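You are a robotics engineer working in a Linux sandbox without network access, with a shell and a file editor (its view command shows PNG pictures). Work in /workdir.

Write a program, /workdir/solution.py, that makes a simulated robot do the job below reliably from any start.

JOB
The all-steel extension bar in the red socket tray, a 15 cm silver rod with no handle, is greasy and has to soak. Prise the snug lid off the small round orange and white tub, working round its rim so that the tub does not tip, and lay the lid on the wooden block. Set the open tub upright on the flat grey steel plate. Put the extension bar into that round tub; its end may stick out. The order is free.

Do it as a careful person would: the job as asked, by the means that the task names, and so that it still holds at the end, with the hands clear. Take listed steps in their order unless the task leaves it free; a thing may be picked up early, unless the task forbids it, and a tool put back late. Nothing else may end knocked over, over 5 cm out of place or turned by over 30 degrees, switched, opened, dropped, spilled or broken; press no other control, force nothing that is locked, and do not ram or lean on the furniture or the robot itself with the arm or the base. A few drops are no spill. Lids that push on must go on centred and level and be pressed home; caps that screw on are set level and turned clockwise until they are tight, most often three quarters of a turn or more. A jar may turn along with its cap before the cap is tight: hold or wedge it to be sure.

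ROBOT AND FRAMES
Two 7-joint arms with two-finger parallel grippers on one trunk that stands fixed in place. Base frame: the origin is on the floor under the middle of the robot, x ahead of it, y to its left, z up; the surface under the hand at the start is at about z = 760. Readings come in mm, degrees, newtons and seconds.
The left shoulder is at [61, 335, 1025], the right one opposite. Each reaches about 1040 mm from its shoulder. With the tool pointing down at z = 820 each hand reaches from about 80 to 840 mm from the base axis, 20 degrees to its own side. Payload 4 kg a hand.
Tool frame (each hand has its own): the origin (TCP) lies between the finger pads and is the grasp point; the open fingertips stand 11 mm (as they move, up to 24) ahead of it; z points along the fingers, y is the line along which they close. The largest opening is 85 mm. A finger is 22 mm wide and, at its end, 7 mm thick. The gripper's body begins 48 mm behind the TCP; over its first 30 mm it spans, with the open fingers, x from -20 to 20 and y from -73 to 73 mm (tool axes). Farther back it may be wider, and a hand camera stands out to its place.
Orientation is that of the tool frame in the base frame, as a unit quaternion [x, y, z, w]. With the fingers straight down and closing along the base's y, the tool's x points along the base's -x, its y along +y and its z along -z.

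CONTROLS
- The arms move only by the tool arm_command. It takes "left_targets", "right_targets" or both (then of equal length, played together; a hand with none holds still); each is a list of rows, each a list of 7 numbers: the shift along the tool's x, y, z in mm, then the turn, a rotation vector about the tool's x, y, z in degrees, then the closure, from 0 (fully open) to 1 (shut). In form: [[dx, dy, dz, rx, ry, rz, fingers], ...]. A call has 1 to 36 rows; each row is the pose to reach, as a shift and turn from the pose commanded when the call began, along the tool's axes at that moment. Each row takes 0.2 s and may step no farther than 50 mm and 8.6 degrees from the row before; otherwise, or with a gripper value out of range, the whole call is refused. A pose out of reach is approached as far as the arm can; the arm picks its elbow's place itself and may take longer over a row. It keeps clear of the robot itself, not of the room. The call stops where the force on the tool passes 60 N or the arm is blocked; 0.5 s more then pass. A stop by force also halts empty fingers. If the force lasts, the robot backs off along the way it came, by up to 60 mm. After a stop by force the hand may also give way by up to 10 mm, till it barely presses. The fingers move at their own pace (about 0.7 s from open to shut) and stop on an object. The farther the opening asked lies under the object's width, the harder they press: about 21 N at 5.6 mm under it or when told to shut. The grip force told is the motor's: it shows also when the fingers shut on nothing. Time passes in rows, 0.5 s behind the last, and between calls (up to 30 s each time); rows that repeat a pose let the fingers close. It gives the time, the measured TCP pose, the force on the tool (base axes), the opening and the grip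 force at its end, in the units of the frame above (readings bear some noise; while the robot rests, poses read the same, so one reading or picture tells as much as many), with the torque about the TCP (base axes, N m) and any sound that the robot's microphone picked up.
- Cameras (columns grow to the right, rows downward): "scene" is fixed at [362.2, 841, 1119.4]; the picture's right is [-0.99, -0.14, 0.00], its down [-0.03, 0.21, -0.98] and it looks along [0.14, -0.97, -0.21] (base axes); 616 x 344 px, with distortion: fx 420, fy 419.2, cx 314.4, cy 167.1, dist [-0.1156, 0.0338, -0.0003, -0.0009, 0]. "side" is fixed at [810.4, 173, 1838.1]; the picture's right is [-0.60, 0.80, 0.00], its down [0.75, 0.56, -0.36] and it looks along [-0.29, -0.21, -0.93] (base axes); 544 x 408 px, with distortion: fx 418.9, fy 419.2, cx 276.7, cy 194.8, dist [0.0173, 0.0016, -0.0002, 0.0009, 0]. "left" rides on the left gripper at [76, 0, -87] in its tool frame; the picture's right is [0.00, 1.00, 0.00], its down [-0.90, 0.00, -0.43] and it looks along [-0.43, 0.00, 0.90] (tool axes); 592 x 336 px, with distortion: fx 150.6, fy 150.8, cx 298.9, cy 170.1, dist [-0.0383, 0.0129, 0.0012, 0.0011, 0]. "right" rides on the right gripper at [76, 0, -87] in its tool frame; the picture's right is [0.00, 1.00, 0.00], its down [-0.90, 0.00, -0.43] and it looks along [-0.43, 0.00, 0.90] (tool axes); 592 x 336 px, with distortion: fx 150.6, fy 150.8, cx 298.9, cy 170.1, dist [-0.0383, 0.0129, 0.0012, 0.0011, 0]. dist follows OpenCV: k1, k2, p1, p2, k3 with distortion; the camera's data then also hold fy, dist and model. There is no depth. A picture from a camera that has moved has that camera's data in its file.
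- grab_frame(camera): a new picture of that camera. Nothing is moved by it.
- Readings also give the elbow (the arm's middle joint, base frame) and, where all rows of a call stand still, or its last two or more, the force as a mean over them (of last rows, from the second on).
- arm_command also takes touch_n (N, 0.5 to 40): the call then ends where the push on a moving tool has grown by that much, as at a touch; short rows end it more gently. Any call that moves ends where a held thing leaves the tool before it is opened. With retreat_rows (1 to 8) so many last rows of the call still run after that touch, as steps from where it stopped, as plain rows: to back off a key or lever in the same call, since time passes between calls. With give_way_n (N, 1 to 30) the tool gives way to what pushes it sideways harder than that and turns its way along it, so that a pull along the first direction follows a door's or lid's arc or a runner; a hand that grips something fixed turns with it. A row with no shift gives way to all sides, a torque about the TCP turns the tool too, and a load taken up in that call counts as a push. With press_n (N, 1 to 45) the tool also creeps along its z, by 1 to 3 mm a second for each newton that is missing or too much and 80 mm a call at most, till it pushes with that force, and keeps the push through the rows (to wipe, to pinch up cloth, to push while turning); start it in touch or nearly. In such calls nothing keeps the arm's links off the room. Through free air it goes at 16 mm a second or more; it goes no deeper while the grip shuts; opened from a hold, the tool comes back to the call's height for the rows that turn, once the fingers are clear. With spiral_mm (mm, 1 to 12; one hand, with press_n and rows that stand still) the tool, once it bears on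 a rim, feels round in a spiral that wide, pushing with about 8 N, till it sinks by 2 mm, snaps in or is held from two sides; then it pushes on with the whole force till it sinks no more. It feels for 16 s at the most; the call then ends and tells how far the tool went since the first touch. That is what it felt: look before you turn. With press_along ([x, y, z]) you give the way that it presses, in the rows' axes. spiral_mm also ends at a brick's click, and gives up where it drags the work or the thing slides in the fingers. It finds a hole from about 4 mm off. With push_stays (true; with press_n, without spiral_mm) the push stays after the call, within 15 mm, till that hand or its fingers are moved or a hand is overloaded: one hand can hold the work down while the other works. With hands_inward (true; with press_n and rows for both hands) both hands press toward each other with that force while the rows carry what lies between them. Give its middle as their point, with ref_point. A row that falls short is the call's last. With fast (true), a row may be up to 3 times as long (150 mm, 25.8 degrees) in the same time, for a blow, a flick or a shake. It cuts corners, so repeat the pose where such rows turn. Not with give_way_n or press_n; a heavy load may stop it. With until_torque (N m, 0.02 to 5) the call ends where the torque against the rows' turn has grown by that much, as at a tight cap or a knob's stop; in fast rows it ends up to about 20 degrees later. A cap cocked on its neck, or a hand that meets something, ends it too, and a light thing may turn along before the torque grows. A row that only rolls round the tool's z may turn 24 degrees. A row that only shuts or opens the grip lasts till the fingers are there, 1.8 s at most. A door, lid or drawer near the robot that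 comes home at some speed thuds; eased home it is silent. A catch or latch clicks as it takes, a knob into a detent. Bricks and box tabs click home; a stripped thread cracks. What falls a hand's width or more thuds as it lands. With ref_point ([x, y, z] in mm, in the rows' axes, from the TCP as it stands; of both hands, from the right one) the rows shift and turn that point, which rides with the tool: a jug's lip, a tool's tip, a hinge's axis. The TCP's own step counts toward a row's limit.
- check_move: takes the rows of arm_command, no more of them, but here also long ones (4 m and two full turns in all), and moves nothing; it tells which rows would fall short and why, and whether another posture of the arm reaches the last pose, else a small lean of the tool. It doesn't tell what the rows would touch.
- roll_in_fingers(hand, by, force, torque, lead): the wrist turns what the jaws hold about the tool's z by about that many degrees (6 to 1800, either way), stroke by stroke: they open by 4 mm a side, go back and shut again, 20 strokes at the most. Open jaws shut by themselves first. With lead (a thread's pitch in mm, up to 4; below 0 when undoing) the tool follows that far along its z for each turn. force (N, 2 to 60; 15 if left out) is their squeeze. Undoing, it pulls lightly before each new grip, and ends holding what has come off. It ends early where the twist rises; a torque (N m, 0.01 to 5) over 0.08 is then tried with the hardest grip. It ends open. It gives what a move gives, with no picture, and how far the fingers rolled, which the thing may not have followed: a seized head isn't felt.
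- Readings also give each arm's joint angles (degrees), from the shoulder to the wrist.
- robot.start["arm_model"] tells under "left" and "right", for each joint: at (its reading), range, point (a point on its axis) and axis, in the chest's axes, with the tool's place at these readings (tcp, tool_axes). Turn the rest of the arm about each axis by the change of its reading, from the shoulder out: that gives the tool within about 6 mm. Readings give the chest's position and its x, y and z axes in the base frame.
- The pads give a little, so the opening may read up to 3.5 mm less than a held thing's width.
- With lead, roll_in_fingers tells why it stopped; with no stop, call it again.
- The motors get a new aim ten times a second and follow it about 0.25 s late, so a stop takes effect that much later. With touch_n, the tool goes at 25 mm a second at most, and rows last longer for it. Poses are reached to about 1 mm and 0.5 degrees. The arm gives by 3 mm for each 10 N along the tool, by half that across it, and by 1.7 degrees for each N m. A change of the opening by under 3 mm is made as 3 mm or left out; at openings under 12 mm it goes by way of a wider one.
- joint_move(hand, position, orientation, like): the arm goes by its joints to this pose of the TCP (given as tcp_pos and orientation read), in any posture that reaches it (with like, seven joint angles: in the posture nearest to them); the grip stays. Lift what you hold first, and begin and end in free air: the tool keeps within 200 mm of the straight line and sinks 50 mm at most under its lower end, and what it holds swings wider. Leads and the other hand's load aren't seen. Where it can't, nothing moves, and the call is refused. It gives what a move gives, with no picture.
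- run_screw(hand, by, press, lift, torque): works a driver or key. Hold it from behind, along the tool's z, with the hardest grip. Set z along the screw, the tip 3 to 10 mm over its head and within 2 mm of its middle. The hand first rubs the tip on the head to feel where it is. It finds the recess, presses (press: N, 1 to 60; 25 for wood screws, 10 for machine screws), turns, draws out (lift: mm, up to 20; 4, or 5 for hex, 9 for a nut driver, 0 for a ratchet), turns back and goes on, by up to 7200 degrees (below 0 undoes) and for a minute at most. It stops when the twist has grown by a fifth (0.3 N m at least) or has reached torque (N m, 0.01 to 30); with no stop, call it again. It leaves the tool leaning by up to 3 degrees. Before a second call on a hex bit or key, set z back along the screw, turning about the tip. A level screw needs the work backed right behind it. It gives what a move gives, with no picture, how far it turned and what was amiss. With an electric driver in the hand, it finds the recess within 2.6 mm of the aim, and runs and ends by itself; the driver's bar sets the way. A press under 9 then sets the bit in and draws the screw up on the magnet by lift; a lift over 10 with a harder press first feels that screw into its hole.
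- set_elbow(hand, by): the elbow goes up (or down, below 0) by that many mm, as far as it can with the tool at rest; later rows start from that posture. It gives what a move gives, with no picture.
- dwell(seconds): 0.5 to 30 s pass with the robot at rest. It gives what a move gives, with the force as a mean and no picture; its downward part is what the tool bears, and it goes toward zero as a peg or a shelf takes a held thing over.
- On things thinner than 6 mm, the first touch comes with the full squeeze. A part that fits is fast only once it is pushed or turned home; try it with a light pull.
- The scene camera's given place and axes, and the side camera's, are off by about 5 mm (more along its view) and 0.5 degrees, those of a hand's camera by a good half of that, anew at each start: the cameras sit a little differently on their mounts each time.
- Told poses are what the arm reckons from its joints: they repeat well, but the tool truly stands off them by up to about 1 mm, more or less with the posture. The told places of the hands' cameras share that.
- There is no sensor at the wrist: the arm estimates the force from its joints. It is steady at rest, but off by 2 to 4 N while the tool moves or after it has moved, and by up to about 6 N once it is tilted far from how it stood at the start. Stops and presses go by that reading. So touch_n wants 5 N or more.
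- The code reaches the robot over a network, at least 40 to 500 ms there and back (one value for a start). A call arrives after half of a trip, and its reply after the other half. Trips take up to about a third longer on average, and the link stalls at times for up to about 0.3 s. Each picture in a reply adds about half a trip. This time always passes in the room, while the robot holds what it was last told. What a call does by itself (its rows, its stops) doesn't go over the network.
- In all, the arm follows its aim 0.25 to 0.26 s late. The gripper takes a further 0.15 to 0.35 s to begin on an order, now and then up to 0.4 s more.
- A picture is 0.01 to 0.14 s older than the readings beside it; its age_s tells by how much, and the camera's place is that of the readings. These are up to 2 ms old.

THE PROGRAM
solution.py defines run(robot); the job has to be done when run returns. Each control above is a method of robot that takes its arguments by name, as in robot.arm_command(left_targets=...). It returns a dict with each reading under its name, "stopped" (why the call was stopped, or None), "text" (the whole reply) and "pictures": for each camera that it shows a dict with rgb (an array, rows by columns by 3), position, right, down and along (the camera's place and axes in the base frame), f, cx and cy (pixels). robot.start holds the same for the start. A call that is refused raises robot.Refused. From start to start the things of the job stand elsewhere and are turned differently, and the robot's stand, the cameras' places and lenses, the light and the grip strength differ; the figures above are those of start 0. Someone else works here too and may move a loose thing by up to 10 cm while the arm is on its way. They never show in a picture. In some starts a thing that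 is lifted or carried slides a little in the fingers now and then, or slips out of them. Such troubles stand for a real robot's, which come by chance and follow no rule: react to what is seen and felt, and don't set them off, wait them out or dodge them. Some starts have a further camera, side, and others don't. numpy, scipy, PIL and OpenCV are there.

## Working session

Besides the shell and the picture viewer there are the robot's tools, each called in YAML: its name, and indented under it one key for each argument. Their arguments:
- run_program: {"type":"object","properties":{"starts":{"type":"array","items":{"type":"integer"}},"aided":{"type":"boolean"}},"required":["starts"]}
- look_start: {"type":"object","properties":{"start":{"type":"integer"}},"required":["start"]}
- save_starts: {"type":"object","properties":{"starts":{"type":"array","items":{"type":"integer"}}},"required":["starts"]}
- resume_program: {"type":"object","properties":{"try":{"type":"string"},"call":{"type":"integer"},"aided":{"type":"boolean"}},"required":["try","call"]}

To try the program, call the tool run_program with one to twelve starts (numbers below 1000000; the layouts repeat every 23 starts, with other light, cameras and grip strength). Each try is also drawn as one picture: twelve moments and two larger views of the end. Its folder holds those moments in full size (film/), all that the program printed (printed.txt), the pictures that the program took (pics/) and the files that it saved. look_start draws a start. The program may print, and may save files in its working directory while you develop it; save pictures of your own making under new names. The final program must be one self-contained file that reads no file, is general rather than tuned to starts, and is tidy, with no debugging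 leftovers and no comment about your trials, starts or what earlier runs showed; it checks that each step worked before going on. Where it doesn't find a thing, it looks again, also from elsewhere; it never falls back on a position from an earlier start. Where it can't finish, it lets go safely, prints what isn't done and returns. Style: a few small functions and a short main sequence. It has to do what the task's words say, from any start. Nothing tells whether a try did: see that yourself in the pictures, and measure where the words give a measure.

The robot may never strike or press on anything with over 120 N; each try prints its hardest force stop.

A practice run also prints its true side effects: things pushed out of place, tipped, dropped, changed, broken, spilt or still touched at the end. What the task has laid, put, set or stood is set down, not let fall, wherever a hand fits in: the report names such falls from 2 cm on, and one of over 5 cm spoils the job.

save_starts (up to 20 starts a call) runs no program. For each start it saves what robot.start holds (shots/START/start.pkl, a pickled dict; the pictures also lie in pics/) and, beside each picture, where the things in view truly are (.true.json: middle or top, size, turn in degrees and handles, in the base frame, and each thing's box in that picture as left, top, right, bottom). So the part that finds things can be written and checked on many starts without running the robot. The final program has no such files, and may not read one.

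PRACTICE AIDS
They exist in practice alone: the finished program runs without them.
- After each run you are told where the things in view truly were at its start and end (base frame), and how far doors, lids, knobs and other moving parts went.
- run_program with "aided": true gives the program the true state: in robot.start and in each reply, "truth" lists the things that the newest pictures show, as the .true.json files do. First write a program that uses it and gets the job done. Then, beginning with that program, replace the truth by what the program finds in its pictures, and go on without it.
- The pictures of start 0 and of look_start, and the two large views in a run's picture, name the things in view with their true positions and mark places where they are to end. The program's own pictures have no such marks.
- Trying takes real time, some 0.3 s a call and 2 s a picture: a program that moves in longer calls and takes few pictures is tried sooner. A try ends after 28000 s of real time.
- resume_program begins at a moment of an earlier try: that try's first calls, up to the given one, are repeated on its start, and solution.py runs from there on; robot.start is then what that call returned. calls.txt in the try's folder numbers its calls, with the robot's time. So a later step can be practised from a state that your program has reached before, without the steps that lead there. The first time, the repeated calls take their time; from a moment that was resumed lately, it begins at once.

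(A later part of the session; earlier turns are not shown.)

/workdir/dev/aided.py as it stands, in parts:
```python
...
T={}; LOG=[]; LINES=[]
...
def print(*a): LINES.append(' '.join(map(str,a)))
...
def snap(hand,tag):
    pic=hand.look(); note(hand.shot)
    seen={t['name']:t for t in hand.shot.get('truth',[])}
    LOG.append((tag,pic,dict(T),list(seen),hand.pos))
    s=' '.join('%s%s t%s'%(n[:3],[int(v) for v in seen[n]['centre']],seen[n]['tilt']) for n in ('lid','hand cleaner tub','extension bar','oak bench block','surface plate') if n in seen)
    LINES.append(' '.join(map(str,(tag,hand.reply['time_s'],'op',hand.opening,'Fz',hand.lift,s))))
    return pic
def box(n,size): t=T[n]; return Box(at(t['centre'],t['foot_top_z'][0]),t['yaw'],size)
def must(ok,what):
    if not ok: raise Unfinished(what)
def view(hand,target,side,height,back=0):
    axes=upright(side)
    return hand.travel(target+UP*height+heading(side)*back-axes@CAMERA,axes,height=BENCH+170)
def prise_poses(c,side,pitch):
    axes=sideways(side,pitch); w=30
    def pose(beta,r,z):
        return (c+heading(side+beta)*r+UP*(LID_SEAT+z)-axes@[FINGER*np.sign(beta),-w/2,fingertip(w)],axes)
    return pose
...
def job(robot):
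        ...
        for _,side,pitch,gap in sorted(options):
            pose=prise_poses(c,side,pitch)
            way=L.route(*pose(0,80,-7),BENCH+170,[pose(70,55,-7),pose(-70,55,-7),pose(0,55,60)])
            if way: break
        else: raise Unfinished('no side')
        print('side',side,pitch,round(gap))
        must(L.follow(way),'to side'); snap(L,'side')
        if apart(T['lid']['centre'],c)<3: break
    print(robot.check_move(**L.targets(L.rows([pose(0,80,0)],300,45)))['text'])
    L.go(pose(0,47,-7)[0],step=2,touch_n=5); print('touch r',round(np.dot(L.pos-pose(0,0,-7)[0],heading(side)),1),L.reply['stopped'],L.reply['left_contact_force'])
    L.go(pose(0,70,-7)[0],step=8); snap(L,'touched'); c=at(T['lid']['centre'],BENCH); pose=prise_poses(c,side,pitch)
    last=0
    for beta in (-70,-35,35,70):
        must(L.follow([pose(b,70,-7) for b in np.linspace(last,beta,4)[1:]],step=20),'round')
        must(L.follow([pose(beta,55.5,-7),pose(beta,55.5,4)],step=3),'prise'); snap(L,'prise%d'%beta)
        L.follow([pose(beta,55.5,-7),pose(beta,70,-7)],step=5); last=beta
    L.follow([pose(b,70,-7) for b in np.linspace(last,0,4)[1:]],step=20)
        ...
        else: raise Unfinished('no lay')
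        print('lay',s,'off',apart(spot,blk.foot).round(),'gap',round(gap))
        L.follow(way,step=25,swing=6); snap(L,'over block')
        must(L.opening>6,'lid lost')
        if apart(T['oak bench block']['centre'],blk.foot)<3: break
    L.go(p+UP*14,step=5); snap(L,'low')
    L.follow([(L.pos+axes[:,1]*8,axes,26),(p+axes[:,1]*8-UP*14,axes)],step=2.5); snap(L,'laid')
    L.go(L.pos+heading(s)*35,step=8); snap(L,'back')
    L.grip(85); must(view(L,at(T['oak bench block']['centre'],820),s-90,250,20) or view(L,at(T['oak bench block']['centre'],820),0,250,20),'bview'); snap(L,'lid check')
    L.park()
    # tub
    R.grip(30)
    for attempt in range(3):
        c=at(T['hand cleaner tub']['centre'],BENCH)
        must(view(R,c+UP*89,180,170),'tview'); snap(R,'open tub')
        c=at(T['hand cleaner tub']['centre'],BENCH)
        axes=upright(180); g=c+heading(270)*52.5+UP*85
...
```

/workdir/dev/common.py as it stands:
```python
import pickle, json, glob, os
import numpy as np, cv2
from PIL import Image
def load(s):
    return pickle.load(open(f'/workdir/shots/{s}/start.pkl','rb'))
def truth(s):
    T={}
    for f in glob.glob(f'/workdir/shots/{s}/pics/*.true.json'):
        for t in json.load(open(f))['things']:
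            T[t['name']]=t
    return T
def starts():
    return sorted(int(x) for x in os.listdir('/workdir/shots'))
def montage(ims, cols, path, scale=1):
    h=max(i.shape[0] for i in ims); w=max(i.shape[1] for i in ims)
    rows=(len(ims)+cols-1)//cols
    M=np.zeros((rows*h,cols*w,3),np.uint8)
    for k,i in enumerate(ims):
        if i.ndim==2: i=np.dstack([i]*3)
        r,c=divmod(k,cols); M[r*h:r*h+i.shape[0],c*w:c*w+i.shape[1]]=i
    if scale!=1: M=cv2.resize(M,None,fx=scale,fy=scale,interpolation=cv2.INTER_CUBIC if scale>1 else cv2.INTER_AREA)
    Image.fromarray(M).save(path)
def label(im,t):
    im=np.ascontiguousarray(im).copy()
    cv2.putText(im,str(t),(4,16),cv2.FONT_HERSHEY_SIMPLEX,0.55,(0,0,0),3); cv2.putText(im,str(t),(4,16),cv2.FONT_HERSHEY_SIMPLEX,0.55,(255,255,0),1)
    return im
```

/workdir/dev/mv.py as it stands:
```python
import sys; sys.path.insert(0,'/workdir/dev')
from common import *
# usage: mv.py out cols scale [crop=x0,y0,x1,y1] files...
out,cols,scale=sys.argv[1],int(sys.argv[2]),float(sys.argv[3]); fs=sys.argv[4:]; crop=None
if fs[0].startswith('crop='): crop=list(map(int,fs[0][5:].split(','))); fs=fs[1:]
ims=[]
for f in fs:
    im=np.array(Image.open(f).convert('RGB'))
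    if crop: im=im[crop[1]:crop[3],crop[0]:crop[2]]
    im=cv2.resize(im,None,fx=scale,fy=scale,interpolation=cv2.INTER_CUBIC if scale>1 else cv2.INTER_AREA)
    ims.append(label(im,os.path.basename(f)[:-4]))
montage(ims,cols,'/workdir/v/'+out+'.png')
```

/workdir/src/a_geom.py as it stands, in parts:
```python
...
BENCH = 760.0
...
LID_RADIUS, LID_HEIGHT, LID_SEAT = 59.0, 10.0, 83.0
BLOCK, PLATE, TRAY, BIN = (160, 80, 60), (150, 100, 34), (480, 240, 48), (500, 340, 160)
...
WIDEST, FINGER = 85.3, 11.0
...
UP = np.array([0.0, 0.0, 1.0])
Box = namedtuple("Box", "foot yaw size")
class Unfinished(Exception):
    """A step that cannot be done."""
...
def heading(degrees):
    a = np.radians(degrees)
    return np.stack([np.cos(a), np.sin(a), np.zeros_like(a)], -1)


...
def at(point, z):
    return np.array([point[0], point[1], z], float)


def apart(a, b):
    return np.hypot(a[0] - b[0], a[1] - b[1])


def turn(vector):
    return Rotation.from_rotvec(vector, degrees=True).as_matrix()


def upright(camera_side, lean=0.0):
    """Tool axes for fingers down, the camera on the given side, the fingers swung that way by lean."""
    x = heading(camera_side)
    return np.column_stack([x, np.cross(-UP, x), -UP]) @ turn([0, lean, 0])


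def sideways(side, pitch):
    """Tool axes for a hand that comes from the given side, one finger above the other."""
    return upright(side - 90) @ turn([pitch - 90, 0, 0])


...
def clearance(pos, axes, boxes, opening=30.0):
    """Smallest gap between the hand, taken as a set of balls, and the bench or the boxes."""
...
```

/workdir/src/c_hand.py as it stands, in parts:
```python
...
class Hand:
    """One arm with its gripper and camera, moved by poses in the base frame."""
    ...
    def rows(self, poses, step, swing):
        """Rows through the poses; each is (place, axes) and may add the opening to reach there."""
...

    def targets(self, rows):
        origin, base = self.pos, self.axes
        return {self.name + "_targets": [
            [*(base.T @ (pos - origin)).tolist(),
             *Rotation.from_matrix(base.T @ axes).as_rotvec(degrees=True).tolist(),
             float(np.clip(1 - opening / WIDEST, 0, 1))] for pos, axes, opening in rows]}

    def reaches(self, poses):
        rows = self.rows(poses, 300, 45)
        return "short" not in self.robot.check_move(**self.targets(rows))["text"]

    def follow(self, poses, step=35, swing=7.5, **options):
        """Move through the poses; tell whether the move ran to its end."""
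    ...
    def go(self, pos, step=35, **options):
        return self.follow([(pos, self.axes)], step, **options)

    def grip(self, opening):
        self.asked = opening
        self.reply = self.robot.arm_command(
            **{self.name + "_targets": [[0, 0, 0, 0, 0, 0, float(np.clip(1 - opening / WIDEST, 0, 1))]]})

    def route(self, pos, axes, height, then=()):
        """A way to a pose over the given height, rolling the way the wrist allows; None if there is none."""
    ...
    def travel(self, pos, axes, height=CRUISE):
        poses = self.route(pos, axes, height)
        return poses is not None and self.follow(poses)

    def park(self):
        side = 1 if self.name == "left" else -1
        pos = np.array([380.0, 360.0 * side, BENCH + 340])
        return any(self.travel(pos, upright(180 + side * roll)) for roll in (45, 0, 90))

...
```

```bash
cd /workdir; cat $(ls -d runs/* | tail -1)/lines.txt | sed 's/, /,/g; s/oak\[675,235,790\] t0//; s/sur\[360,-59,777\] t0//; s/ext\[749,-226,773\] t0//; s/han\[497,119,805\] t0//;s/lid\[497,119,848\] t0//'
```

```text
survey 5.4 op 85.3 Fz 0.6     
cal 8.6 op 85.3 Fz -1.2     
cal 12.6 op 85.3 Fz 0.5     
cal 16.9 op 85.3 Fz 0.5     
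plate 23.9 op 85.3 Fz -0.7     
survey 30.4 op 85.3 Fz 1.0     
block 33.2 op 85.3 Fz -1.3     
cal 36.1 op 85.3 Fz 0.8     
cal 40.4 op 85.3 Fz 1.4     
cal 44.3 op 85.3 Fz 1.4     
side 100 18 16
side 50.0 op 29.9 Fz 0.5     
every row is in reach
touch r 47.7 None [-1.1,2.7,1.1]
touched 55.7 op 29.9 Fz 2.0 lid[498,114,848] t0 han[498,114,805] t0   
prise-70 60.7 op 30.4 Fz 1.6 lid[497,114,851] t3 han[497,114,805] t0   
prise-35 66.6 op 30.4 Fz 2.2 lid[497,114,850] t2 han[497,114,805] t0   
prise35 73.3 op 30.4 Fz -0.7 lid[497,114,851] t3 han[497,114,805] t0   
prise70 79.2 op 30.4 Fz 2.2 lid[498,114,852] t4 han[497,114,805] t0   
raised 87.3 op 30.4 Fz -0.2 lid[497,113,858] t10 han[497,114,805] t0   
pinched 90.6 op 0.0 Fz 1.9 lid[498,112,852] t3 han[497,114,805] t0   
lifted 93.5 op 0.0 Fz 0.2 lid[498,112,852] t3 han[497,114,805] t0   
UNFINISHED lid lost
```

```bash
cd /workdir; cat > dev/lv.py <<'EOF'
import sys; sys.path.insert(0,'/workdir/dev')
from common import *
# lv.py run cols scale crop tags...
run,cols,scale,crop=sys.argv[1],int(sys.argv[2]),float(sys.argv[3]),sys.argv[4]; tags=sys.argv[5:]
ims=[]
for r in run.split(','):
  d=glob.glob(f'/workdir/runs/{int(r):03d}_*')[0]
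  for k,e in enumerate(pickle.load(open(d+'/log.pkl','rb'))):
    if e[0] in tags or str(k) in tags:
        im=e[1]['rgb']
        if crop!='-': c=list(map(int,crop.split(','))); im=im[c[1]:c[3],c[0]:c[2]]
        ims.append(label(cv2.resize(im,None,fx=scale,fy=scale,interpolation=cv2.INTER_CUBIC if scale>1 else cv2.INTER_AREA),f'{r}.{k} {e[0]}'))
montage(ims,cols,'/workdir/v/a.png')
EOF
python3 dev/lv.py 9 3 3 230,110,380,260 prise70 raised pinched
```

```text
(no output)
```

View /workdir/v/a.png

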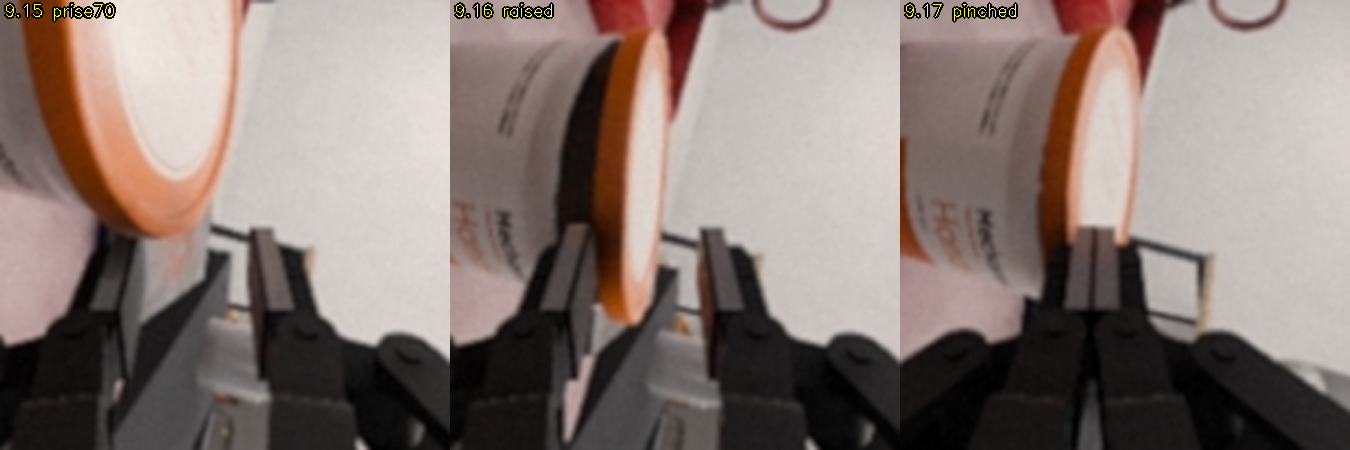

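```bash
cd /workdir; python3 - <<'EOF'
s=open('dev/aided.py').read()
i=s.index("    print(robot.check_move"); j=s.index("    L.grip(85); must(view(L")
s=s[:i]+'''    last=0
    for beta,rise in ((-70,1),(-35,3),(35,3),(70,1)):
        must(L.follow([pose(b,70,-7) for b in np.linspace(last,beta,4)[1:]],step=20),'round')
        must(L.follow([pose(beta,55.5,-7),pose(beta,55.5,rise)],step=3),'prise'); snap(L,'prise%d'%beta)
        L.follow([pose(beta,55.5,-7),pose(beta,70,-7)],step=5); last=beta
    L.follow([pose(b,70,-7) for b in np.linspace(last,0,4)[1:]],step=20)
    R.grip(0)
    ra=upright(side+90); rp=c-heading(side)*(59+3+7)+UP*(74+24)
    must(R.travel(rp+UP*50-heading(side)*10,ra,BENCH+200),'stop'); snap(R,'stop high')
    must(R.follow([(rp-heading(side)*10,ra),(rp,ra)],step=10),'stop2'); snap(L,'ready')
    must(L.follow([pose(0,54,-7),pose(0,54,15),pose(0,50,18),pose(0,36,24)],step=2.5),'raise'); snap(L,'raised')
    axes=L.axes; p=L.pos-axes[:,1]*10
    L.follow([(p,axes,10)],step=2); L.grip(0); snap(L,'pinched'); snap(R,'pinched r')
    R.go(R.pos-heading(side)*25,step=10); R.park()
    L.go(L.pos+UP*30,step=5); snap(L,'lifted')
    must(L.opening>6,'lid lost')
    held=L.axes.T@(np.array(T['lid']['centre'])-L.pos); print('held',held.round(1))
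    for attempt in range(3):
        blk=box('oak bench block',BLOCK); boxes=[bin_,tray,Box(c,0,(110,110,89)),box('surface plate',PLATE),blk]
        options=[]
        for s in range(60,230,5):
            axes=sideways(s,pitch); phi=np.radians(s-blk.yaw)
            u=abs(np.array([np.cos(phi),np.sin(phi)]))+1e-6
            off=max(0,np.min((np.array(BLOCK[:2])/2+4+FINGER*u[::-1])/u)-(held[2]-24))
            spot=blk.foot+heading(s)*off+UP*(60+5)
            p=spot-axes@held
            gap=clearance(p-UP*2,axes,boxes)
            if gap>3: options.append((off*(0.5+u[1])+abs(s-side)*0.1-min(gap,15),s,spot,gap,off))
        for _,s,spot,gap,off in sorted(options,key=lambda o:o[0]):
            axes=sideways(s,pitch); p=spot-axes@held
            way=L.route(p+UP*50,axes,BENCH+150,[(p,axes),(p+heading(s)*30,axes),(p-heading(s)*20,axes)])
            if way: break
        else: raise Unfinished('no lay')
        print('lay',s,'off',round(off),'gap',round(gap))
        L.follow(way,step=25,swing=6); snap(L,'over block')
        must(L.opening>6,'lid lost')
        if apart(T['oak bench block']['centre'],blk.foot)<3: break
    ring=spot+(heading(np.arange(0,360,5.))*LID_RADIUS)[:,[0,2,1]]@axes.T-axes[:,1]*5
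    loc=(ring-blk.foot)@turn(UP*blk.yaw); dz=60-loc[(abs(loc[:,0])<80)&(abs(loc[:,1])<40),2].min(); print('dz',dz.round(1))
    L.go(p+UP*dz,step=5); snap(L,'low')
    L.follow([(L.pos+axes[:,1]*8,axes,26),(p+axes[:,1]*8-UP*22,axes)],step=2.5); snap(L,'laid')
    L.go(L.pos+heading(s)*30,step=8); snap(L,'back')
    if off>6:
        def push(r): return blk.foot+heading(s)*r+UP*(60+7)-axes@[0,-4,24]
        L.grip(0); L.follow([(push(off+70),axes),(push(59.5),axes),(push(75),axes)],step=4); snap(L,'nudged')
'''+s[j:]
open('dev/aided.py','w').write(s)
EOF
cat src/a_geom.py src/c_hand.py dev/aided.py > solution.py
cat > dev/ln.py <<'EOF'
import sys,re,glob
for r in sys.argv[1].split(','):
    d=glob.glob(f'/workdir/runs/{int(r):03d}_*')[0]; print('==',d[14:]); last={}; out=[]
    for l in open(d+'/lines.txt'):
        l=l.rstrip().replace(', ',',')
        def f(m):
            v=[int(x) for x in m.group(2).split(',')]+[int(m.group(3))]; k=m.group(1)
            if k in last and max(abs(a-b) for a,b in zip(v,last[k]))<=1: return ''
            first=k not in last; last[k]=v; return '' if first else m.group(0)
        l2=re.sub(r'(\w{3})\[([-\d,]+)\] t(\d+)',f,l).rstrip()
        if len(sys.argv)>2 and ' op ' in l2 and '[' not in l2: continue
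        out.append(re.sub(' +',' ',l2))
    print(' | '.join(out))
EOF
```

```text
(no output)
```

run_program:
  starts: [0]
  aided: true

```text
start 0: the program ran to its end; ended at 167 s after 119 calls; force stops 0; side effects: none; picture: runs/010_start0/film.png
truly, at the start (base frame, mm): lid middle [497.0, 119.0, 848.0], turned -132.0 degrees; oak bench block middle [675.0, 235.0, 790.0], turned 32.0 degrees; hand cleaner tub middle [497.0, 119.0, 805.0], turned -132.0 degrees; surface plate middle [360.0, -59.0, 777.0], turned -104.0 degrees; extension bar middle [749.0, -226.0, 773.0], turned 135.0 degrees
truly, at the end (base frame, mm): lid middle [672.0, 236.0, 825.0], turned -115.0 degrees; oak bench block middle [675.0, 235.0, 790.0], turned 32.0 degrees; hand cleaner tub middle [360.0, -62.0, 839.0], turned -134.0 degrees; surface plate middle [360.0, -59.0, 777.0], turned -104.0 degrees; extension bar middle [749.0, -226.0, 773.0], turned 135.0 degrees; drive socket middle [627.0, -137.0, 786.0], turned 45.0 degrees; drive socket middle [623.0, -183.0, 786.0], turned 45.0 degrees; drive socket middle [619.0, -230.0, 786.0], turned 45.0 degrees; drive socket middle [691.0, -200.0, 785.0], turned 45.0 degrees; drive socket middle [687.0, -247.0, 785.0], turned 45.0 degrees; drive socket middle [682.0, -294.0, 784.0], turned 45.0 degrees; socket tray middle [735.0, -212.0, 782.0], turned 45.0 degrees; nut driver middle [792.0, -184.0, 779.0], turned 133.0 degrees; drive socket middle [754.0, -264.0, 784.0], turned 45.0 degrees; drive socket middle [750.0, -311.0, 784.0], turned 45.0 degrees
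UNFINISHED barview
```

```bash
cd /workdir; python3 dev/ln.py 10
```

```text
== 010_start0
survey 5.4 op 85.3 Fz 0.6 | cal 8.6 op 85.3 Fz -1.2 | cal 12.9 op 85.3 Fz 0.3 | cal 17.3 op 85.3 Fz -0.9 | plate 24.3 op 85.3 Fz -1.2 | survey 30.7 op 85.3 Fz 3.1 | block 33.6 op 85.3 Fz -0.4 | cal 36.5 op 85.3 Fz 0.6 | cal 40.8 op 85.3 Fz 0.2 | cal 45.1 op 85.3 Fz 1.4 | side 100 18 16 | side 50.7 op 29.9 Fz 2.5 | prise-70 55.6 op 31.3 Fz -2.7 | prise-35 61.4 op 30.4 Fz 0.4 lid[497,119,850] t1 | prise35 68.2 op 30.4 Fz 0.9 | prise70 74.1 op 30.4 Fz 1.0 | stop high 84.0 op 0.0 Fz 0.3 | ready 78.0 op 29.9 Fz 2.3 lid[497,121,850] t0 | raised 92.5 op 30.4 Fz 1.0 lid[497,120,863] t15 han[497,122,805] t0 | pinched 95.8 op 9.6 Fz 3.5 lid[497,121,863] t17 | pinched r 86.4 op 0.0 Fz 0.3 | lifted 104.2 op 9.3 Fz 0.2 lid[498,122,890] t20 han[497,126,805] t0 | held [ 1.3 -1.7 57.2] | lay 120 off 11 gap 35 | over block 107.3 op 9.3 Fz 2.3 lid[669,244,874] t20 | dz 16.9 | low 109.8 op 9.3 Fz 4.1 lid[669,244,843] t19 | laid 114.7 op 25.5 Fz 2.1 lid[670,241,825] t0 | back 116.5 op 25.5 Fz 0.7 | nudged 121.7 op 0.0 Fz 2.8 lid[672,236,825] t0 | lid check 127.8 op 84.7 Fz 1.2 | open tub 141.0 op 29.9 Fz 0.5 | over wall 143.4 op 29.9 Fz -0.9 | wall 147.0 op 6.1 Fz 1.6 | tub up 148.9 op 5.2 Fz -10.7 han[498,121,810] t6 | near plate 153.3 op 5.2 Fz -11.7 han[437,41,850] t5 | over plate 156.0 op 5.2 Fz -10.1 han[360,-63,850] t5 | tub down 158.6 op 5.2 Fz -0.9 han[361,-61,840] t2 | tub check 165.1 op 29.9 Fz -1.2 han[360,-62,839] t0 | UNFINISHED barview
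```

```bash
cd /workdir; cat > dev/e5.py <<'EOF'
def job(robot):
    L=Hand(robot,'left'); L.grip(30)
    c=at(T['lid']['centre'],BENCH); pose=prise_poses(c,90,18)
    L.travel(*pose(0,80,-7),BENCH+170)
    L.go(pose(0,55.5,-3)[0],step=4)
    f0=np.array(L.reply['left_contact_force'])
    for k in range(14):
        L.reply=robot.arm_command(left_targets=[[*map(float,L.axes.T@(UP*0.7)),0,0,0,1-30/WIDEST]])
        print(round(L.pos[2]-pose(0,0,0)[0][2],1),(np.array(L.reply['left_contact_force'])-f0).round(1),L.opening, [k for k in L.reply if 'sound' in k or 'hear' in k])
        if k%2: snap(L,'s')
    L.go(pose(0,55.5,-7)[0],step=4); snap(L,'down')
EOF
cat src/a_geom.py src/c_hand.py dev/aided.py dev/e5.py > solution.py
```

```text
(no output)
```

run_program:
  starts: [0,1]
  aided: true

```text
start 0: the program ran to its end; ended at 37 s after 29 calls; force stops 0; side effects: filler tub/cap is still touched; picture: runs/011_start0/film.png
truly, at the start (base frame, mm): lid middle [497.0, 119.0, 848.0], turned -132.0 degrees; oak bench block middle [675.0, 235.0, 790.0], turned 32.0 degrees; hand cleaner tub middle [497.0, 119.0, 805.0], turned -132.0 degrees; surface plate middle [360.0, -59.0, 777.0], turned -104.0 degrees; extension bar middle [749.0, -226.0, 773.0], turned 135.0 degrees
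truly, at the end (base frame, mm): lid middle [503.0, 141.0, 848.0], turned -134.0 degrees; oak bench block middle [675.0, 235.0, 790.0], turned 32.0 degrees; hand cleaner tub middle [504.0, 141.0, 805.0], turned -134.0 degrees; surface plate middle [360.0, -59.0, 777.0], turned -104.0 degrees; extension bar middle [749.0, -226.0, 773.0], turned 135.0 degrees; drive socket middle [627.0, -137.0, 786.0], turned 45.0 degrees; castor wheel middle [870.0, 148.0, 816.0], turned 44.0 degrees; drive socket middle [623.0, -183.0, 786.0], turned 45.0 degrees; drive socket middle [691.0, -200.0, 785.0], turned 45.0 degrees; drive socket middle [619.0, -230.0, 786.0], turned 45.0 degrees

start 1: the program ran to its end; ended at 28 s after 28 calls; force stops 0; side effects: filler tub/cap is still touched; picture: runs/011_start1/film.png
truly, at the start (base frame, mm): lid middle [507.0, 168.0, 848.0], turned 62.0 degrees; oak bench block middle [706.0, 387.0, 790.0], turned 53.0 degrees; hand cleaner tub middle [507.0, 168.0, 805.0], turned 62.0 degrees; surface plate middle [329.0, -12.0, 777.0], turned -117.0 degrees; extension bar middle [750.0, -226.0, 773.0], turned 135.0 degrees; drive socket middle [627.0, -136.0, 786.0], turned 45.0 degrees; drive socket middle [623.0, -183.0, 786.0], turned 45.0 degrees; drive socket middle [619.0, -230.0, 786.0], turned 45.0 degrees; drive socket middle [691.0, -200.0, 785.0], turned 45.0 degrees; drive socket middle [687.0, -247.0, 785.0], turned 45.0 degrees; drive socket middle [682.0, -293.0, 784.0], turned 45.0 degrees; socket tray middle [735.0, -212.0, 782.0], turned 45.0 degrees
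truly, at the end (base frame, mm): lid middle [509.0, 190.0, 848.0], turned 59.0 degrees; oak bench block middle [706.0, 387.0, 790.0], turned 53.0 degrees; hand cleaner tub middle [509.0, 190.0, 805.0], turned 59.0 degrees; surface plate middle [329.0, -12.0, 777.0], turned -117.0 degrees; extension bar middle [750.0, -226.0, 773.0], turned 135.0 degrees; drive socket middle [627.0, -136.0, 786.0], turned 45.0 degrees; drive socket middle [623.0, -183.0, 786.0], turned 45.0 degrees; drive socket middle [619.0, -230.0, 786.0], turned 45.0 degrees; castor wheel middle [870.0, 148.0, 816.0], turned 44.0 degrees; drive socket middle [691.0, -200.0, 785.0], turned 45.0 degrees; drive socket middle [687.0, -247.0, 785.0], turned 45.0 degrees; drive socket middle [682.0, -293.0, 784.0], turned 45.0 degrees; socket tray middle [735.0, -212.0, 782.0], turned 45.0 degrees
```

```bash
cd /workdir; python3 dev/ln.py 11,12 x
```

```text
== 011_start1
0.5 [ 0.4 -1.6 -0.7] 33.9 [] | 0.9 [ 0.4 -0.7 -1.2] 33.6 [] | 1.1 [ 0.4 -0.7 -1.4] 33.6 [] | 2.2 [ 0.6 -0.2 -2.1] 33.2 [] | 2.3 [ 0.6 0. -2.1] 33.2 [] | 2.7 [ 0.6 0.5 -3.1] 32.9 [] | 3.4 [ 0.7 0.8 -3.3] 32.9 [] | 3.5 [ 0.7 0.8 -3.3] 32.9 [] | 4.2 [ 0.7 1.8 -3.2] 32.5 [] | 4.7 [ 0.3 1.7 -3.4] 32.5 [] | 5.6 [ 0.2 1.7 -3.3] 31.8 [] | 5.7 [ 0.1 1.6 -3.2] 31.8 [] | 6.7 [ 0.6 1.4 -3.9] 31.8 [] | 7.5 [ 0.4 1.8 -4. ] 31.5 [] | down 27.9 op 35.3 Fz 6.2 lid[509,190,848] t0 han[509,190,805] t0Traceback (most recent call last):
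  File "/workdir/dev/ln.py", line 3, in <module>
    d=glob.glob(f'/workdir/runs/{int(r):03d}_*')[0]; print('==',d[14:]); last={}; out=[]
      ~~~~~~~~~~~~~~~~~~~~~~~~~~~~~~~~~~~~~~~~~~^^^
IndexError: list index out of range
```

```bash
cd /workdir; cat runs/011_start0/calls.txt | head -8; sed -i 's/d=glob.glob(f.\/workdir\/runs\/{int(r):03d}_\*.)\[0\]/d=rundir(r)/' dev/ln.py dev/lv.py; cat >> dev/common.py <<'EOF'
def rundir(r):
    a,_,b=str(r).partition('_')
    return glob.glob(f'/workdir/runs/{int(a):03d}_start{b or "*"}')[0]
EOF
sed -i '1a sys.path.insert(0,"/workdir/dev"); from common import *' dev/ln.py; python3 - <<'EOF'
s=open('/workdir/dev/ln.py').read()
s=s.replace("for r in sys.argv[1].split(','):\n    d=rundir(r);","for d in [x for r in sys.argv[1].split(',') for x in ([rundir(r)] if '_' in r else sorted(glob.glob(f'/workdir/runs/{int(r):03d}_*')))]:\n   ")
open('/workdir/dev/ln.py','w').write(s)
EOF
python3 dev/mv.py a 2 0.8 runs/011_start0/film/03* runs/011_start0/film/09*
```

```text
1 1.4 s arm_command
2 1.6 s check_move
3 1.8 s check_move
4 8.3 s arm_command
5 14.6 s arm_command
6 21.4 s arm_command
7 22.3 s arm_command
8 23.1 s arm_command
```

View /workdir/v/a.png

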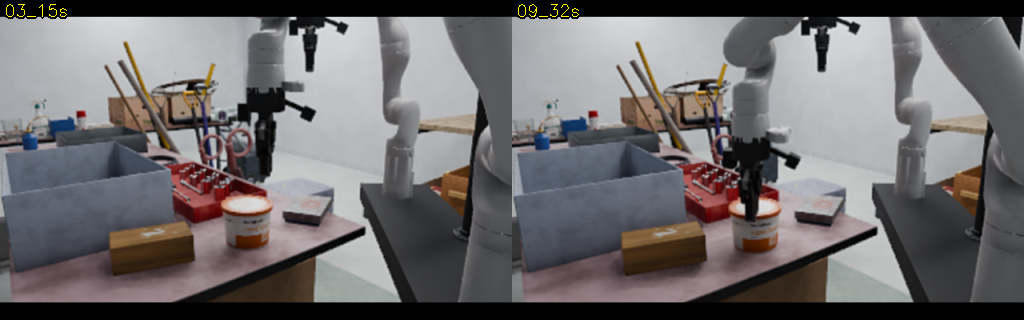

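```bash
cd /workdir; python3 - <<'EOF'
s=open('src/c_hand.py').read()
s=s.replace('''        return "short" not in self.robot.check_move(**self.targets(rows))["text"]''','''        text = self.robot.check_move(**self.targets(rows))["text"]
        if "short" in text: print("DBG", len(rows), text[:230])
        return "short" not in text''')
open('src/c_hand.py','w').write(s)
s=open('dev/e5.py').read()
s=s.replace("    L.travel(*pose(0,80,-7),BENCH+170)\n","    L.route(*pose(0,80,-7),BENCH+170)\n    must(L.travel(c+UP*250+[0,100,0],upright(0)),'a'); must(L.travel(*pose(0,80,-7),BENCH+170),'b')\n")
open('dev/e5.py','w').write(s)
EOF
cat src/a_geom.py src/c_hand.py dev/aided.py dev/e5.py > solution.py
```

```text
(no output)
```

run_program:
  starts: [0]
  aided: true

```text
start 0: the program ran to its end; ended at 2 s after 5 calls; force stops 0; side effects: none; picture: runs/012_start0/film.png
truly, at the start (base frame, mm): lid middle [497.0, 119.0, 848.0], turned -132.0 degrees; oak bench block middle [675.0, 235.0, 790.0], turned 32.0 degrees; hand cleaner tub middle [497.0, 119.0, 805.0], turned -132.0 degrees; surface plate middle [360.0, -59.0, 777.0], turned -104.0 degrees; extension bar middle [749.0, -226.0, 773.0], turned 135.0 degrees
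truly, at the end (base frame, mm): lid middle [497.0, 119.0, 848.0], turned -132.0 degrees; oak bench block middle [675.0, 235.0, 790.0], turned 32.0 degrees; hand cleaner tub middle [497.0, 119.0, 805.0], turned -132.0 degrees; surface plate middle [360.0, -59.0, 777.0], turned -104.0 degrees; extension bar middle [749.0, -226.0, 773.0], turned 135.0 degrees
UNFINISHED a
```

```bash
cd /workdir; python3 dev/ln.py 12 x
```

```text
== 012_start0
DBG 10 left hand would fall short: row 9,10 (row 9: joint 5,7 at its end (1 is at the shoulder); short by 4.0 mm and 20.0 degrees; another posture of the arm reaches the last pose) | DBG 10 left hand would fall short: row 6,7,8,9,10 (row 6: joint 6,7 at its end (1 is at the shoulder); short by 36.0 mm and 25.0 degrees; another posture of the arm reaches the last pose) | DBG 9 left hand would fall short: row 8,9 (row 8: joint 6,7 at its end (1 is at the shoulder); short by 9.0 mm and 109.0 degrees; another posture of the arm reaches the last pose) | DBG 9 left hand would fall short: row 4,5,6,7,8,9 (row 4: joint 6,7 at its end (1 is at the shoulder); short by 12.0 mm and 10.0 degrees; another posture of the arm reaches the last pose) | UNFINISHED a
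```

```bash
cd /workdir; python3 - <<'EOF'
s=open('src/c_hand.py').read()
i=s.index("    def targets"); j=s.index("    def reaches")
s=s[:i]+'''    def targets(self, rows):
        origin, base, last, targets = self.pos, self.axes, np.zeros(3), []
        for pos, axes, opening in rows:
            spin = Rotation.from_matrix(base.T @ axes).as_rotvec(degrees=True)
            around = spin * (1 - 360 / max(np.linalg.norm(spin), 1e-6))
            last = min(spin, around, key=lambda v: np.linalg.norm(v - last))
            targets.append(np.r_[base.T @ (pos - origin), last, np.clip(1 - opening / WIDEST, 0, 1)].tolist())
        return {self.name + "_targets": targets}

'''+s[j:]
s=s.replace("self.rows(poses, 300, 45)","self.rows(poses, 300, 31)")
open('src/c_hand.py','w').write(s)
EOF
cat src/a_geom.py src/c_hand.py dev/aided.py dev/e5.py > solution.py
```

```text
(no output)
```

run_program:
  starts: [0,1]
  aided: true

```text
start 0: the program ran to its end; ended at 32 s after 31 calls; force stops 0; side effects: none; picture: runs/013_start0/film.png
truly, at the start (base frame, mm): lid middle [497.0, 119.0, 848.0], turned -132.0 degrees; oak bench block middle [675.0, 235.0, 790.0], turned 32.0 degrees; hand cleaner tub middle [497.0, 119.0, 805.0], turned -132.0 degrees; surface plate middle [360.0, -59.0, 777.0], turned -104.0 degrees; extension bar middle [749.0, -226.0, 773.0], turned 135.0 degrees
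truly, at the end (base frame, mm): lid middle [497.0, 119.0, 849.0], turned -132.0 degrees; oak bench block middle [675.0, 235.0, 790.0], turned 32.0 degrees; hand cleaner tub middle [497.0, 119.0, 805.0], turned -132.0 degrees; surface plate middle [360.0, -59.0, 777.0], turned -104.0 degrees; extension bar middle [749.0, -226.0, 773.0], turned 135.0 degrees; drive socket middle [627.0, -137.0, 786.0], turned 45.0 degrees; castor wheel middle [870.0, 148.0, 816.0], turned 44.0 degrees; drive socket middle [623.0, -183.0, 786.0], turned 45.0 degrees; drive socket middle [691.0, -200.0, 785.0], turned 45.0 degrees; drive socket middle [619.0, -230.0, 786.0], turned 45.0 degrees

start 1: the program ran to its end; ended at 28 s after 31 calls; force stops 0; side effects: none; picture: runs/013_start1/film.png
truly, at the start (base frame, mm): lid middle [507.0, 168.0, 848.0], turned 62.0 degrees; oak bench block middle [706.0, 387.0, 790.0], turned 53.0 degrees; hand cleaner tub middle [507.0, 168.0, 805.0], turned 62.0 degrees; surface plate middle [329.0, -12.0, 777.0], turned -117.0 degrees; extension bar middle [750.0, -226.0, 773.0], turned 135.0 degrees; drive socket middle [627.0, -136.0, 786.0], turned 45.0 degrees; drive socket middle [623.0, -183.0, 786.0], turned 45.0 degrees; drive socket middle [619.0, -230.0, 786.0], turned 45.0 degrees; drive socket middle [691.0, -200.0, 785.0], turned 45.0 degrees; drive socket middle [687.0, -247.0, 785.0], turned 45.0 degrees; drive socket middle [682.0, -293.0, 784.0], turned 45.0 degrees; socket tray middle [735.0, -212.0, 782.0], turned 45.0 degrees
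truly, at the end (base frame, mm): lid middle [507.0, 168.0, 849.0], turned 61.0 degrees; oak bench block middle [706.0, 387.0, 790.0], turned 53.0 degrees; hand cleaner tub middle [507.0, 168.0, 805.0], turned 62.0 degrees; surface plate middle [329.0, -12.0, 777.0], turned -117.0 degrees; extension bar middle [750.0, -226.0, 773.0], turned 135.0 degrees; drive socket middle [627.0, -136.0, 786.0], turned 45.0 degrees; drive socket middle [623.0, -183.0, 786.0], turned 45.0 degrees; drive socket middle [619.0, -230.0, 786.0], turned 45.0 degrees; castor wheel middle [870.0, 148.0, 816.0], turned 44.0 degrees; drive socket middle [691.0, -200.0, 785.0], turned 45.0 degrees; drive socket middle [687.0, -247.0, 785.0], turned 45.0 degrees; drive socket middle [682.0, -293.0, 784.0], turned 45.0 degrees; socket tray middle [735.0, -212.0, 782.0], turned 45.0 degrees
```

```bash
cd /workdir; python3 dev/ln.py 13 x
```

```text
== 013_start0
-2.5 [ 0.1 0. -0.1] 30.4 [] | -1.2 [ 0. 0.1 -0.3] 30.4 [] | -0.6 [ 0. -0.1 -1.3] 30.4 [] | -0.2 [ 0.4 -0.2 -3. ] 30.7 [] | 0.3 [ 0. -0.2 -4.5] 30.7 [] | 1.2 [-0.3 1.2 -0.5] 30.4 ['heard'] | s 21.4 op 30.4 Fz 2.0 lid[497,119,850] t0 | 2.6 [-0.4 1.1 0. ] 30.4 [] | 3.6 [-0.4 1.1 -0.3] 30.4 [] | s 24.2 op 30.4 Fz 2.2 lid[497,119,850] t2 | 3.5 [-0.5 1.2 -0.2] 30.4 [] | 4.5 [ 0.1 1. -0.2] 30.4 [] | 5.5 [0.4 1.1 0.2] 30.4 [] | 6.6 [ 0.6 0.5 -0.1] 30.4 [] | s 28.3 op 30.4 Fz 2.4 lid[497,119,852] t4 | 6.6 [0.5 0.4 0. ] 30.4 [] | 7.7 [ 0. 0.2 -0.1] 30.4 [] | down 32.0 op 30.4 Fz 1.3 lid[497,119,849] t0
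== 013_start1
-1.8 [-0.6 -0.3 -0.1] 29.7 [] | -1.9 [-0.5 -0.3 -0.1] 29.7 [] | -0.7 [-0.1 -0.3 -0.5] 29.7 [] | -0.4 [ 0. -0.5 -2.3] 30.1 [] | -0.1 [-0.1 -0.6 -3.8] 30.1 [] | 2.4 [-1.3 -0.7 -0.4] 29.7 ['heard'] | s 19.2 op 29.7 Fz 1.6 lid[507,167,850] t1 | 1.9 [-1.3 -0.6 -0.4] 29.7 [] | 2.9 [-1.7 -1. -0.3] 29.7 [] | 3.8 [-1.5 -1.2 -0.6] 29.7 [] | 3.8 [-1.5 -1.1 -0.6] 29.7 [] | 4.8 [-2.1 -1.1 -0.6] 29.7 [] | 5.8 [-2.2 -1.5 -0.5] 29.7 [] | s 24.3 op 29.7 Fz 1.5 lid[507,167,851] t4 | 6.7 [-1.9 -1.1 -0.6] 29.7 [] | 6.7 [-2. -1.2 -0.6] 29.7 [] | down 27.5 op 29.7 Fz 2.0 lid[507,168,849] t0
```

```bash
cd /workdir; grep -E "^(prise|ready|side)" runs/010_start0/lines.txt | cut -c1-90; cat > dev/e5.py <<'EOF'
def job(robot):
    L=Hand(robot,'left'); L.grip(30)
    c=at(T['lid']['centre'],BENCH); pose=prise_poses(c,90,18)
    beta={497:-70,507:70,610:0,522:-35,624:35,520:0}[int(round(c[0]))]
    must(L.travel(*pose(beta,80,-7),BENCH+170),'b')
    L.go(pose(beta,55.5,-5)[0],step=4)
    f0=np.array(L.reply['left_contact_force'])
    for k in range(30):
        L.reply=robot.arm_command(left_targets=[[*map(float,L.axes.T@(UP*0.4)),0,0,0,1-30/WIDEST]])
        f=np.array(L.reply['left_contact_force'])-f0
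        if f[2]<-1 or 'heard' in L.reply: print(round(L.pos[2]-pose(0,0,0)[0][2],1),f.round(1),L.reply.get('heard',''))
        if f[2]<-4: snap(L,'s'); print(T['hand cleaner tub']['foot_top_z'],T['lid']['foot_top_z'])
        if 'heard' in L.reply: break
    L.go(pose(beta,55.5,-7)[0],step=4); snap(L,'down')
EOF
cat src/a_geom.py src/c_hand.py dev/aided.py dev/e5.py > solution.py
```

```text
side 100 18 16
side 50.7 op 29.9 Fz 2.5 lid[497, 119, 848] t0 han[497, 119, 805] t0 ext[749, -226, 773] t
prise-70 55.6 op 31.3 Fz -2.7 lid[497, 119, 848] t0 han[497, 119, 805] t0 ext[749, -226, 7
prise-35 61.4 op 30.4 Fz 0.4 lid[497, 119, 850] t1 han[497, 119, 805] t0 ext[749, -226, 77
prise35 68.2 op 30.4 Fz 0.9 lid[497, 119, 850] t2 han[497, 119, 805] t0 ext[749, -226, 773
prise70 74.1 op 30.4 Fz 1.0 lid[497, 119, 850] t1 han[497, 119, 805] t0 ext[749, -226, 773
ready 78.0 op 29.9 Fz 2.3 lid[497, 121, 850] t0 han[497, 120, 805] t0 ext[749, -226, 773] 
```

run_program:
  starts: [0,4,6]
  aided: true

```text
start 0: the program ran to its end; ended at 37 s after 38 calls; force stops 0; side effects: none; picture: runs/014_start0/film.png
truly, at the start (base frame, mm): lid middle [497.0, 119.0, 848.0], turned -132.0 degrees; oak bench block middle [675.0, 235.0, 790.0], turned 32.0 degrees; hand cleaner tub middle [497.0, 119.0, 805.0], turned -132.0 degrees; surface plate middle [360.0, -59.0, 777.0], turned -104.0 degrees; extension bar middle [749.0, -226.0, 773.0], turned 135.0 degrees
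truly, at the end (base frame, mm): lid middle [497.0, 119.0, 849.0], turned -133.0 degrees; oak bench block middle [675.0, 235.0, 790.0], turned 32.0 degrees; hand cleaner tub middle [496.0, 119.0, 805.0], turned -132.0 degrees; surface plate middle [360.0, -59.0, 777.0], turned -104.0 degrees; extension bar middle [749.0, -226.0, 773.0], turned 135.0 degrees; castor wheel middle [870.0, 148.0, 816.0], turned 44.0 degrees; drive socket middle [627.0, -137.0, 786.0], turned 45.0 degrees; drive socket middle [623.0, -183.0, 786.0], turned 45.0 degrees; drive socket middle [691.0, -200.0, 785.0], turned 45.0 degrees; drive socket middle [619.0, -230.0, 786.0], turned 45.0 degrees; nut driver middle [792.0, -184.0, 779.0], turned 133.0 degrees; socket tray middle [735.0, -212.0, 782.0], turned 45.0 degrees; drive socket middle [687.0, -247.0, 785.0], turned 45.0 degrees; grey tub middle [976.0, 42.0, 840.0], turned 45.0 degrees; pipe elbow middle [976.0, 42.0, 789.0], turned 46.0 degrees

start 4: the program ran to its end; ended at 25 s after 26 calls; force stops 0; side effects: none; picture: runs/014_start4/film.png
truly, at the start (base frame, mm): lid middle [522.0, 221.0, 848.0], turned -130.0 degrees; oak bench block middle [671.0, 373.0, 790.0], turned -132.0 degrees; hand cleaner tub middle [522.0, 221.0, 805.0], turned -130.0 degrees; surface plate middle [415.0, 69.0, 777.0], turned 136.0 degrees; extension bar middle [785.0, -191.0, 773.0], turned 135.0 degrees
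truly, at the end (base frame, mm): lid middle [522.0, 220.0, 849.0], turned -130.0 degrees; oak bench block middle [671.0, 373.0, 790.0], turned -132.0 degrees; hand cleaner tub middle [522.0, 220.0, 805.0], turned -130.0 degrees; surface plate middle [415.0, 69.0, 777.0], turned 136.0 degrees; extension bar middle [785.0, -191.0, 773.0], turned 135.0 degrees; castor wheel middle [905.0, 184.0, 816.0], turned 44.0 degrees; drive socket middle [663.0, -101.0, 786.0], turned 45.0 degrees; drive socket middle [658.0, -148.0, 786.0], turned 45.0 degrees

start 6: the program ran to its end; ended at 36 s after 26 calls; force stops 0; side effects: none; picture: runs/014_start6/film.png
truly, at the start (base frame, mm): lid middle [520.0, 147.0, 848.0], turned 62.0 degrees; oak bench block middle [682.0, 254.0, 790.0], turned -23.0 degrees; hand cleaner tub middle [520.0, 147.0, 805.0], turned 62.0 degrees; surface plate middle [359.0, 52.0, 777.0], turned -134.0 degrees; extension bar middle [785.0, -191.0, 773.0], turned 135.0 degrees; drive socket middle [663.0, -101.0, 786.0], turned 45.0 degrees; drive socket middle [658.0, -148.0, 786.0], turned 45.0 degrees; drive socket middle [654.0, -195.0, 786.0], turned 45.0 degrees; drive socket middle [726.0, -165.0, 785.0], turned 45.0 degrees; drive socket middle [722.0, -212.0, 785.0], turned 45.0 degrees; drive socket middle [718.0, -258.0, 784.0], turned 45.0 degrees
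truly, at the end (base frame, mm): lid middle [520.0, 147.0, 849.0], turned 62.0 degrees; oak bench block middle [682.0, 254.0, 790.0], turned -23.0 degrees; hand cleaner tub middle [520.0, 147.0, 805.0], turned 62.0 degrees; surface plate middle [359.0, 52.0, 777.0], turned -134.0 degrees; extension bar middle [785.0, -191.0, 773.0], turned 135.0 degrees; drive socket middle [663.0, -101.0, 786.0], turned 45.0 degrees; drive socket middle [658.0, -148.0, 786.0], turned 45.0 degrees; drive socket middle [654.0, -195.0, 786.0], turned 45.0 degrees; castor wheel middle [905.0, 184.0, 816.0], turned 44.0 degrees; drive socket middle [726.0, -165.0, 785.0], turned 45.0 degrees; drive socket middle [722.0, -212.0, 785.0], turned 45.0 degrees; drive socket middle [718.0, -258.0, 784.0], turned 45.0 degrees
```

```bash
cd /workdir; python3 dev/ln.py 14 x
```

```text
== 014_start0
-1.7 [-0.4 -0.4 -2. ] | -1.3 [-0.2 -0.3 -2.8] | -1.1 [-0.3 -0.2 -3.4] | -1.0 [-0.2 -0.1 -3.8] | 0.1 [ 0. -0.1 -4.3] | [760.0,850.0] [843.0,854.0] | 0.1 [-0.1 0. -4.2] | [760.0,850.0] [843.0,854.0] | 0.1 [ 0. -0.1 -4.2] | [760.0,850.0] [843.0,854.0] | 1.3 [ 0.1 0. -5.2] | [759.0,851.0] [843.0,855.0] | 1.2 [ 0.2 0.1 -5.2] | [759.0,851.0] [843.0,855.0] | 1.2 [ 0.1 -0.1 -5.3] | [759.0,851.0] [843.0,855.0] | 3.8 [-0.6 0.4 -0.7] pop
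== 014_start4
0.1 [-1.6 -0.8 -1.2] | 0.2 [-1.8 -0.7 -1.6] | 0.2 [-1.7 -0.7 -1.6] | 0.5 [-1.7 -0.8 -3.2] | 0.4 [-1.8 -0.7 -4.1] | [760.0,849.0] [843.0,853.0] | 0.4 [-1.9 -0.6 -4.6] | [760.0,849.0] [843.0,853.0] | 3.3 [-1.9 -0.1 0.8] pop
== 014_start6
-0.3 [ 0.2 -0.2 -1.8] | -0.2 [ 0.3 -1.4 -3.3] | -0.1 [ 0. -1.5 -4.1] | [760.0,849.0] [843.0,853.0] | 0.0 [ 0. -1.4 -4.5] | [760.0,849.0] [843.0,853.0] | 1.0 [ 0.8 -2. -0.2] pop
```

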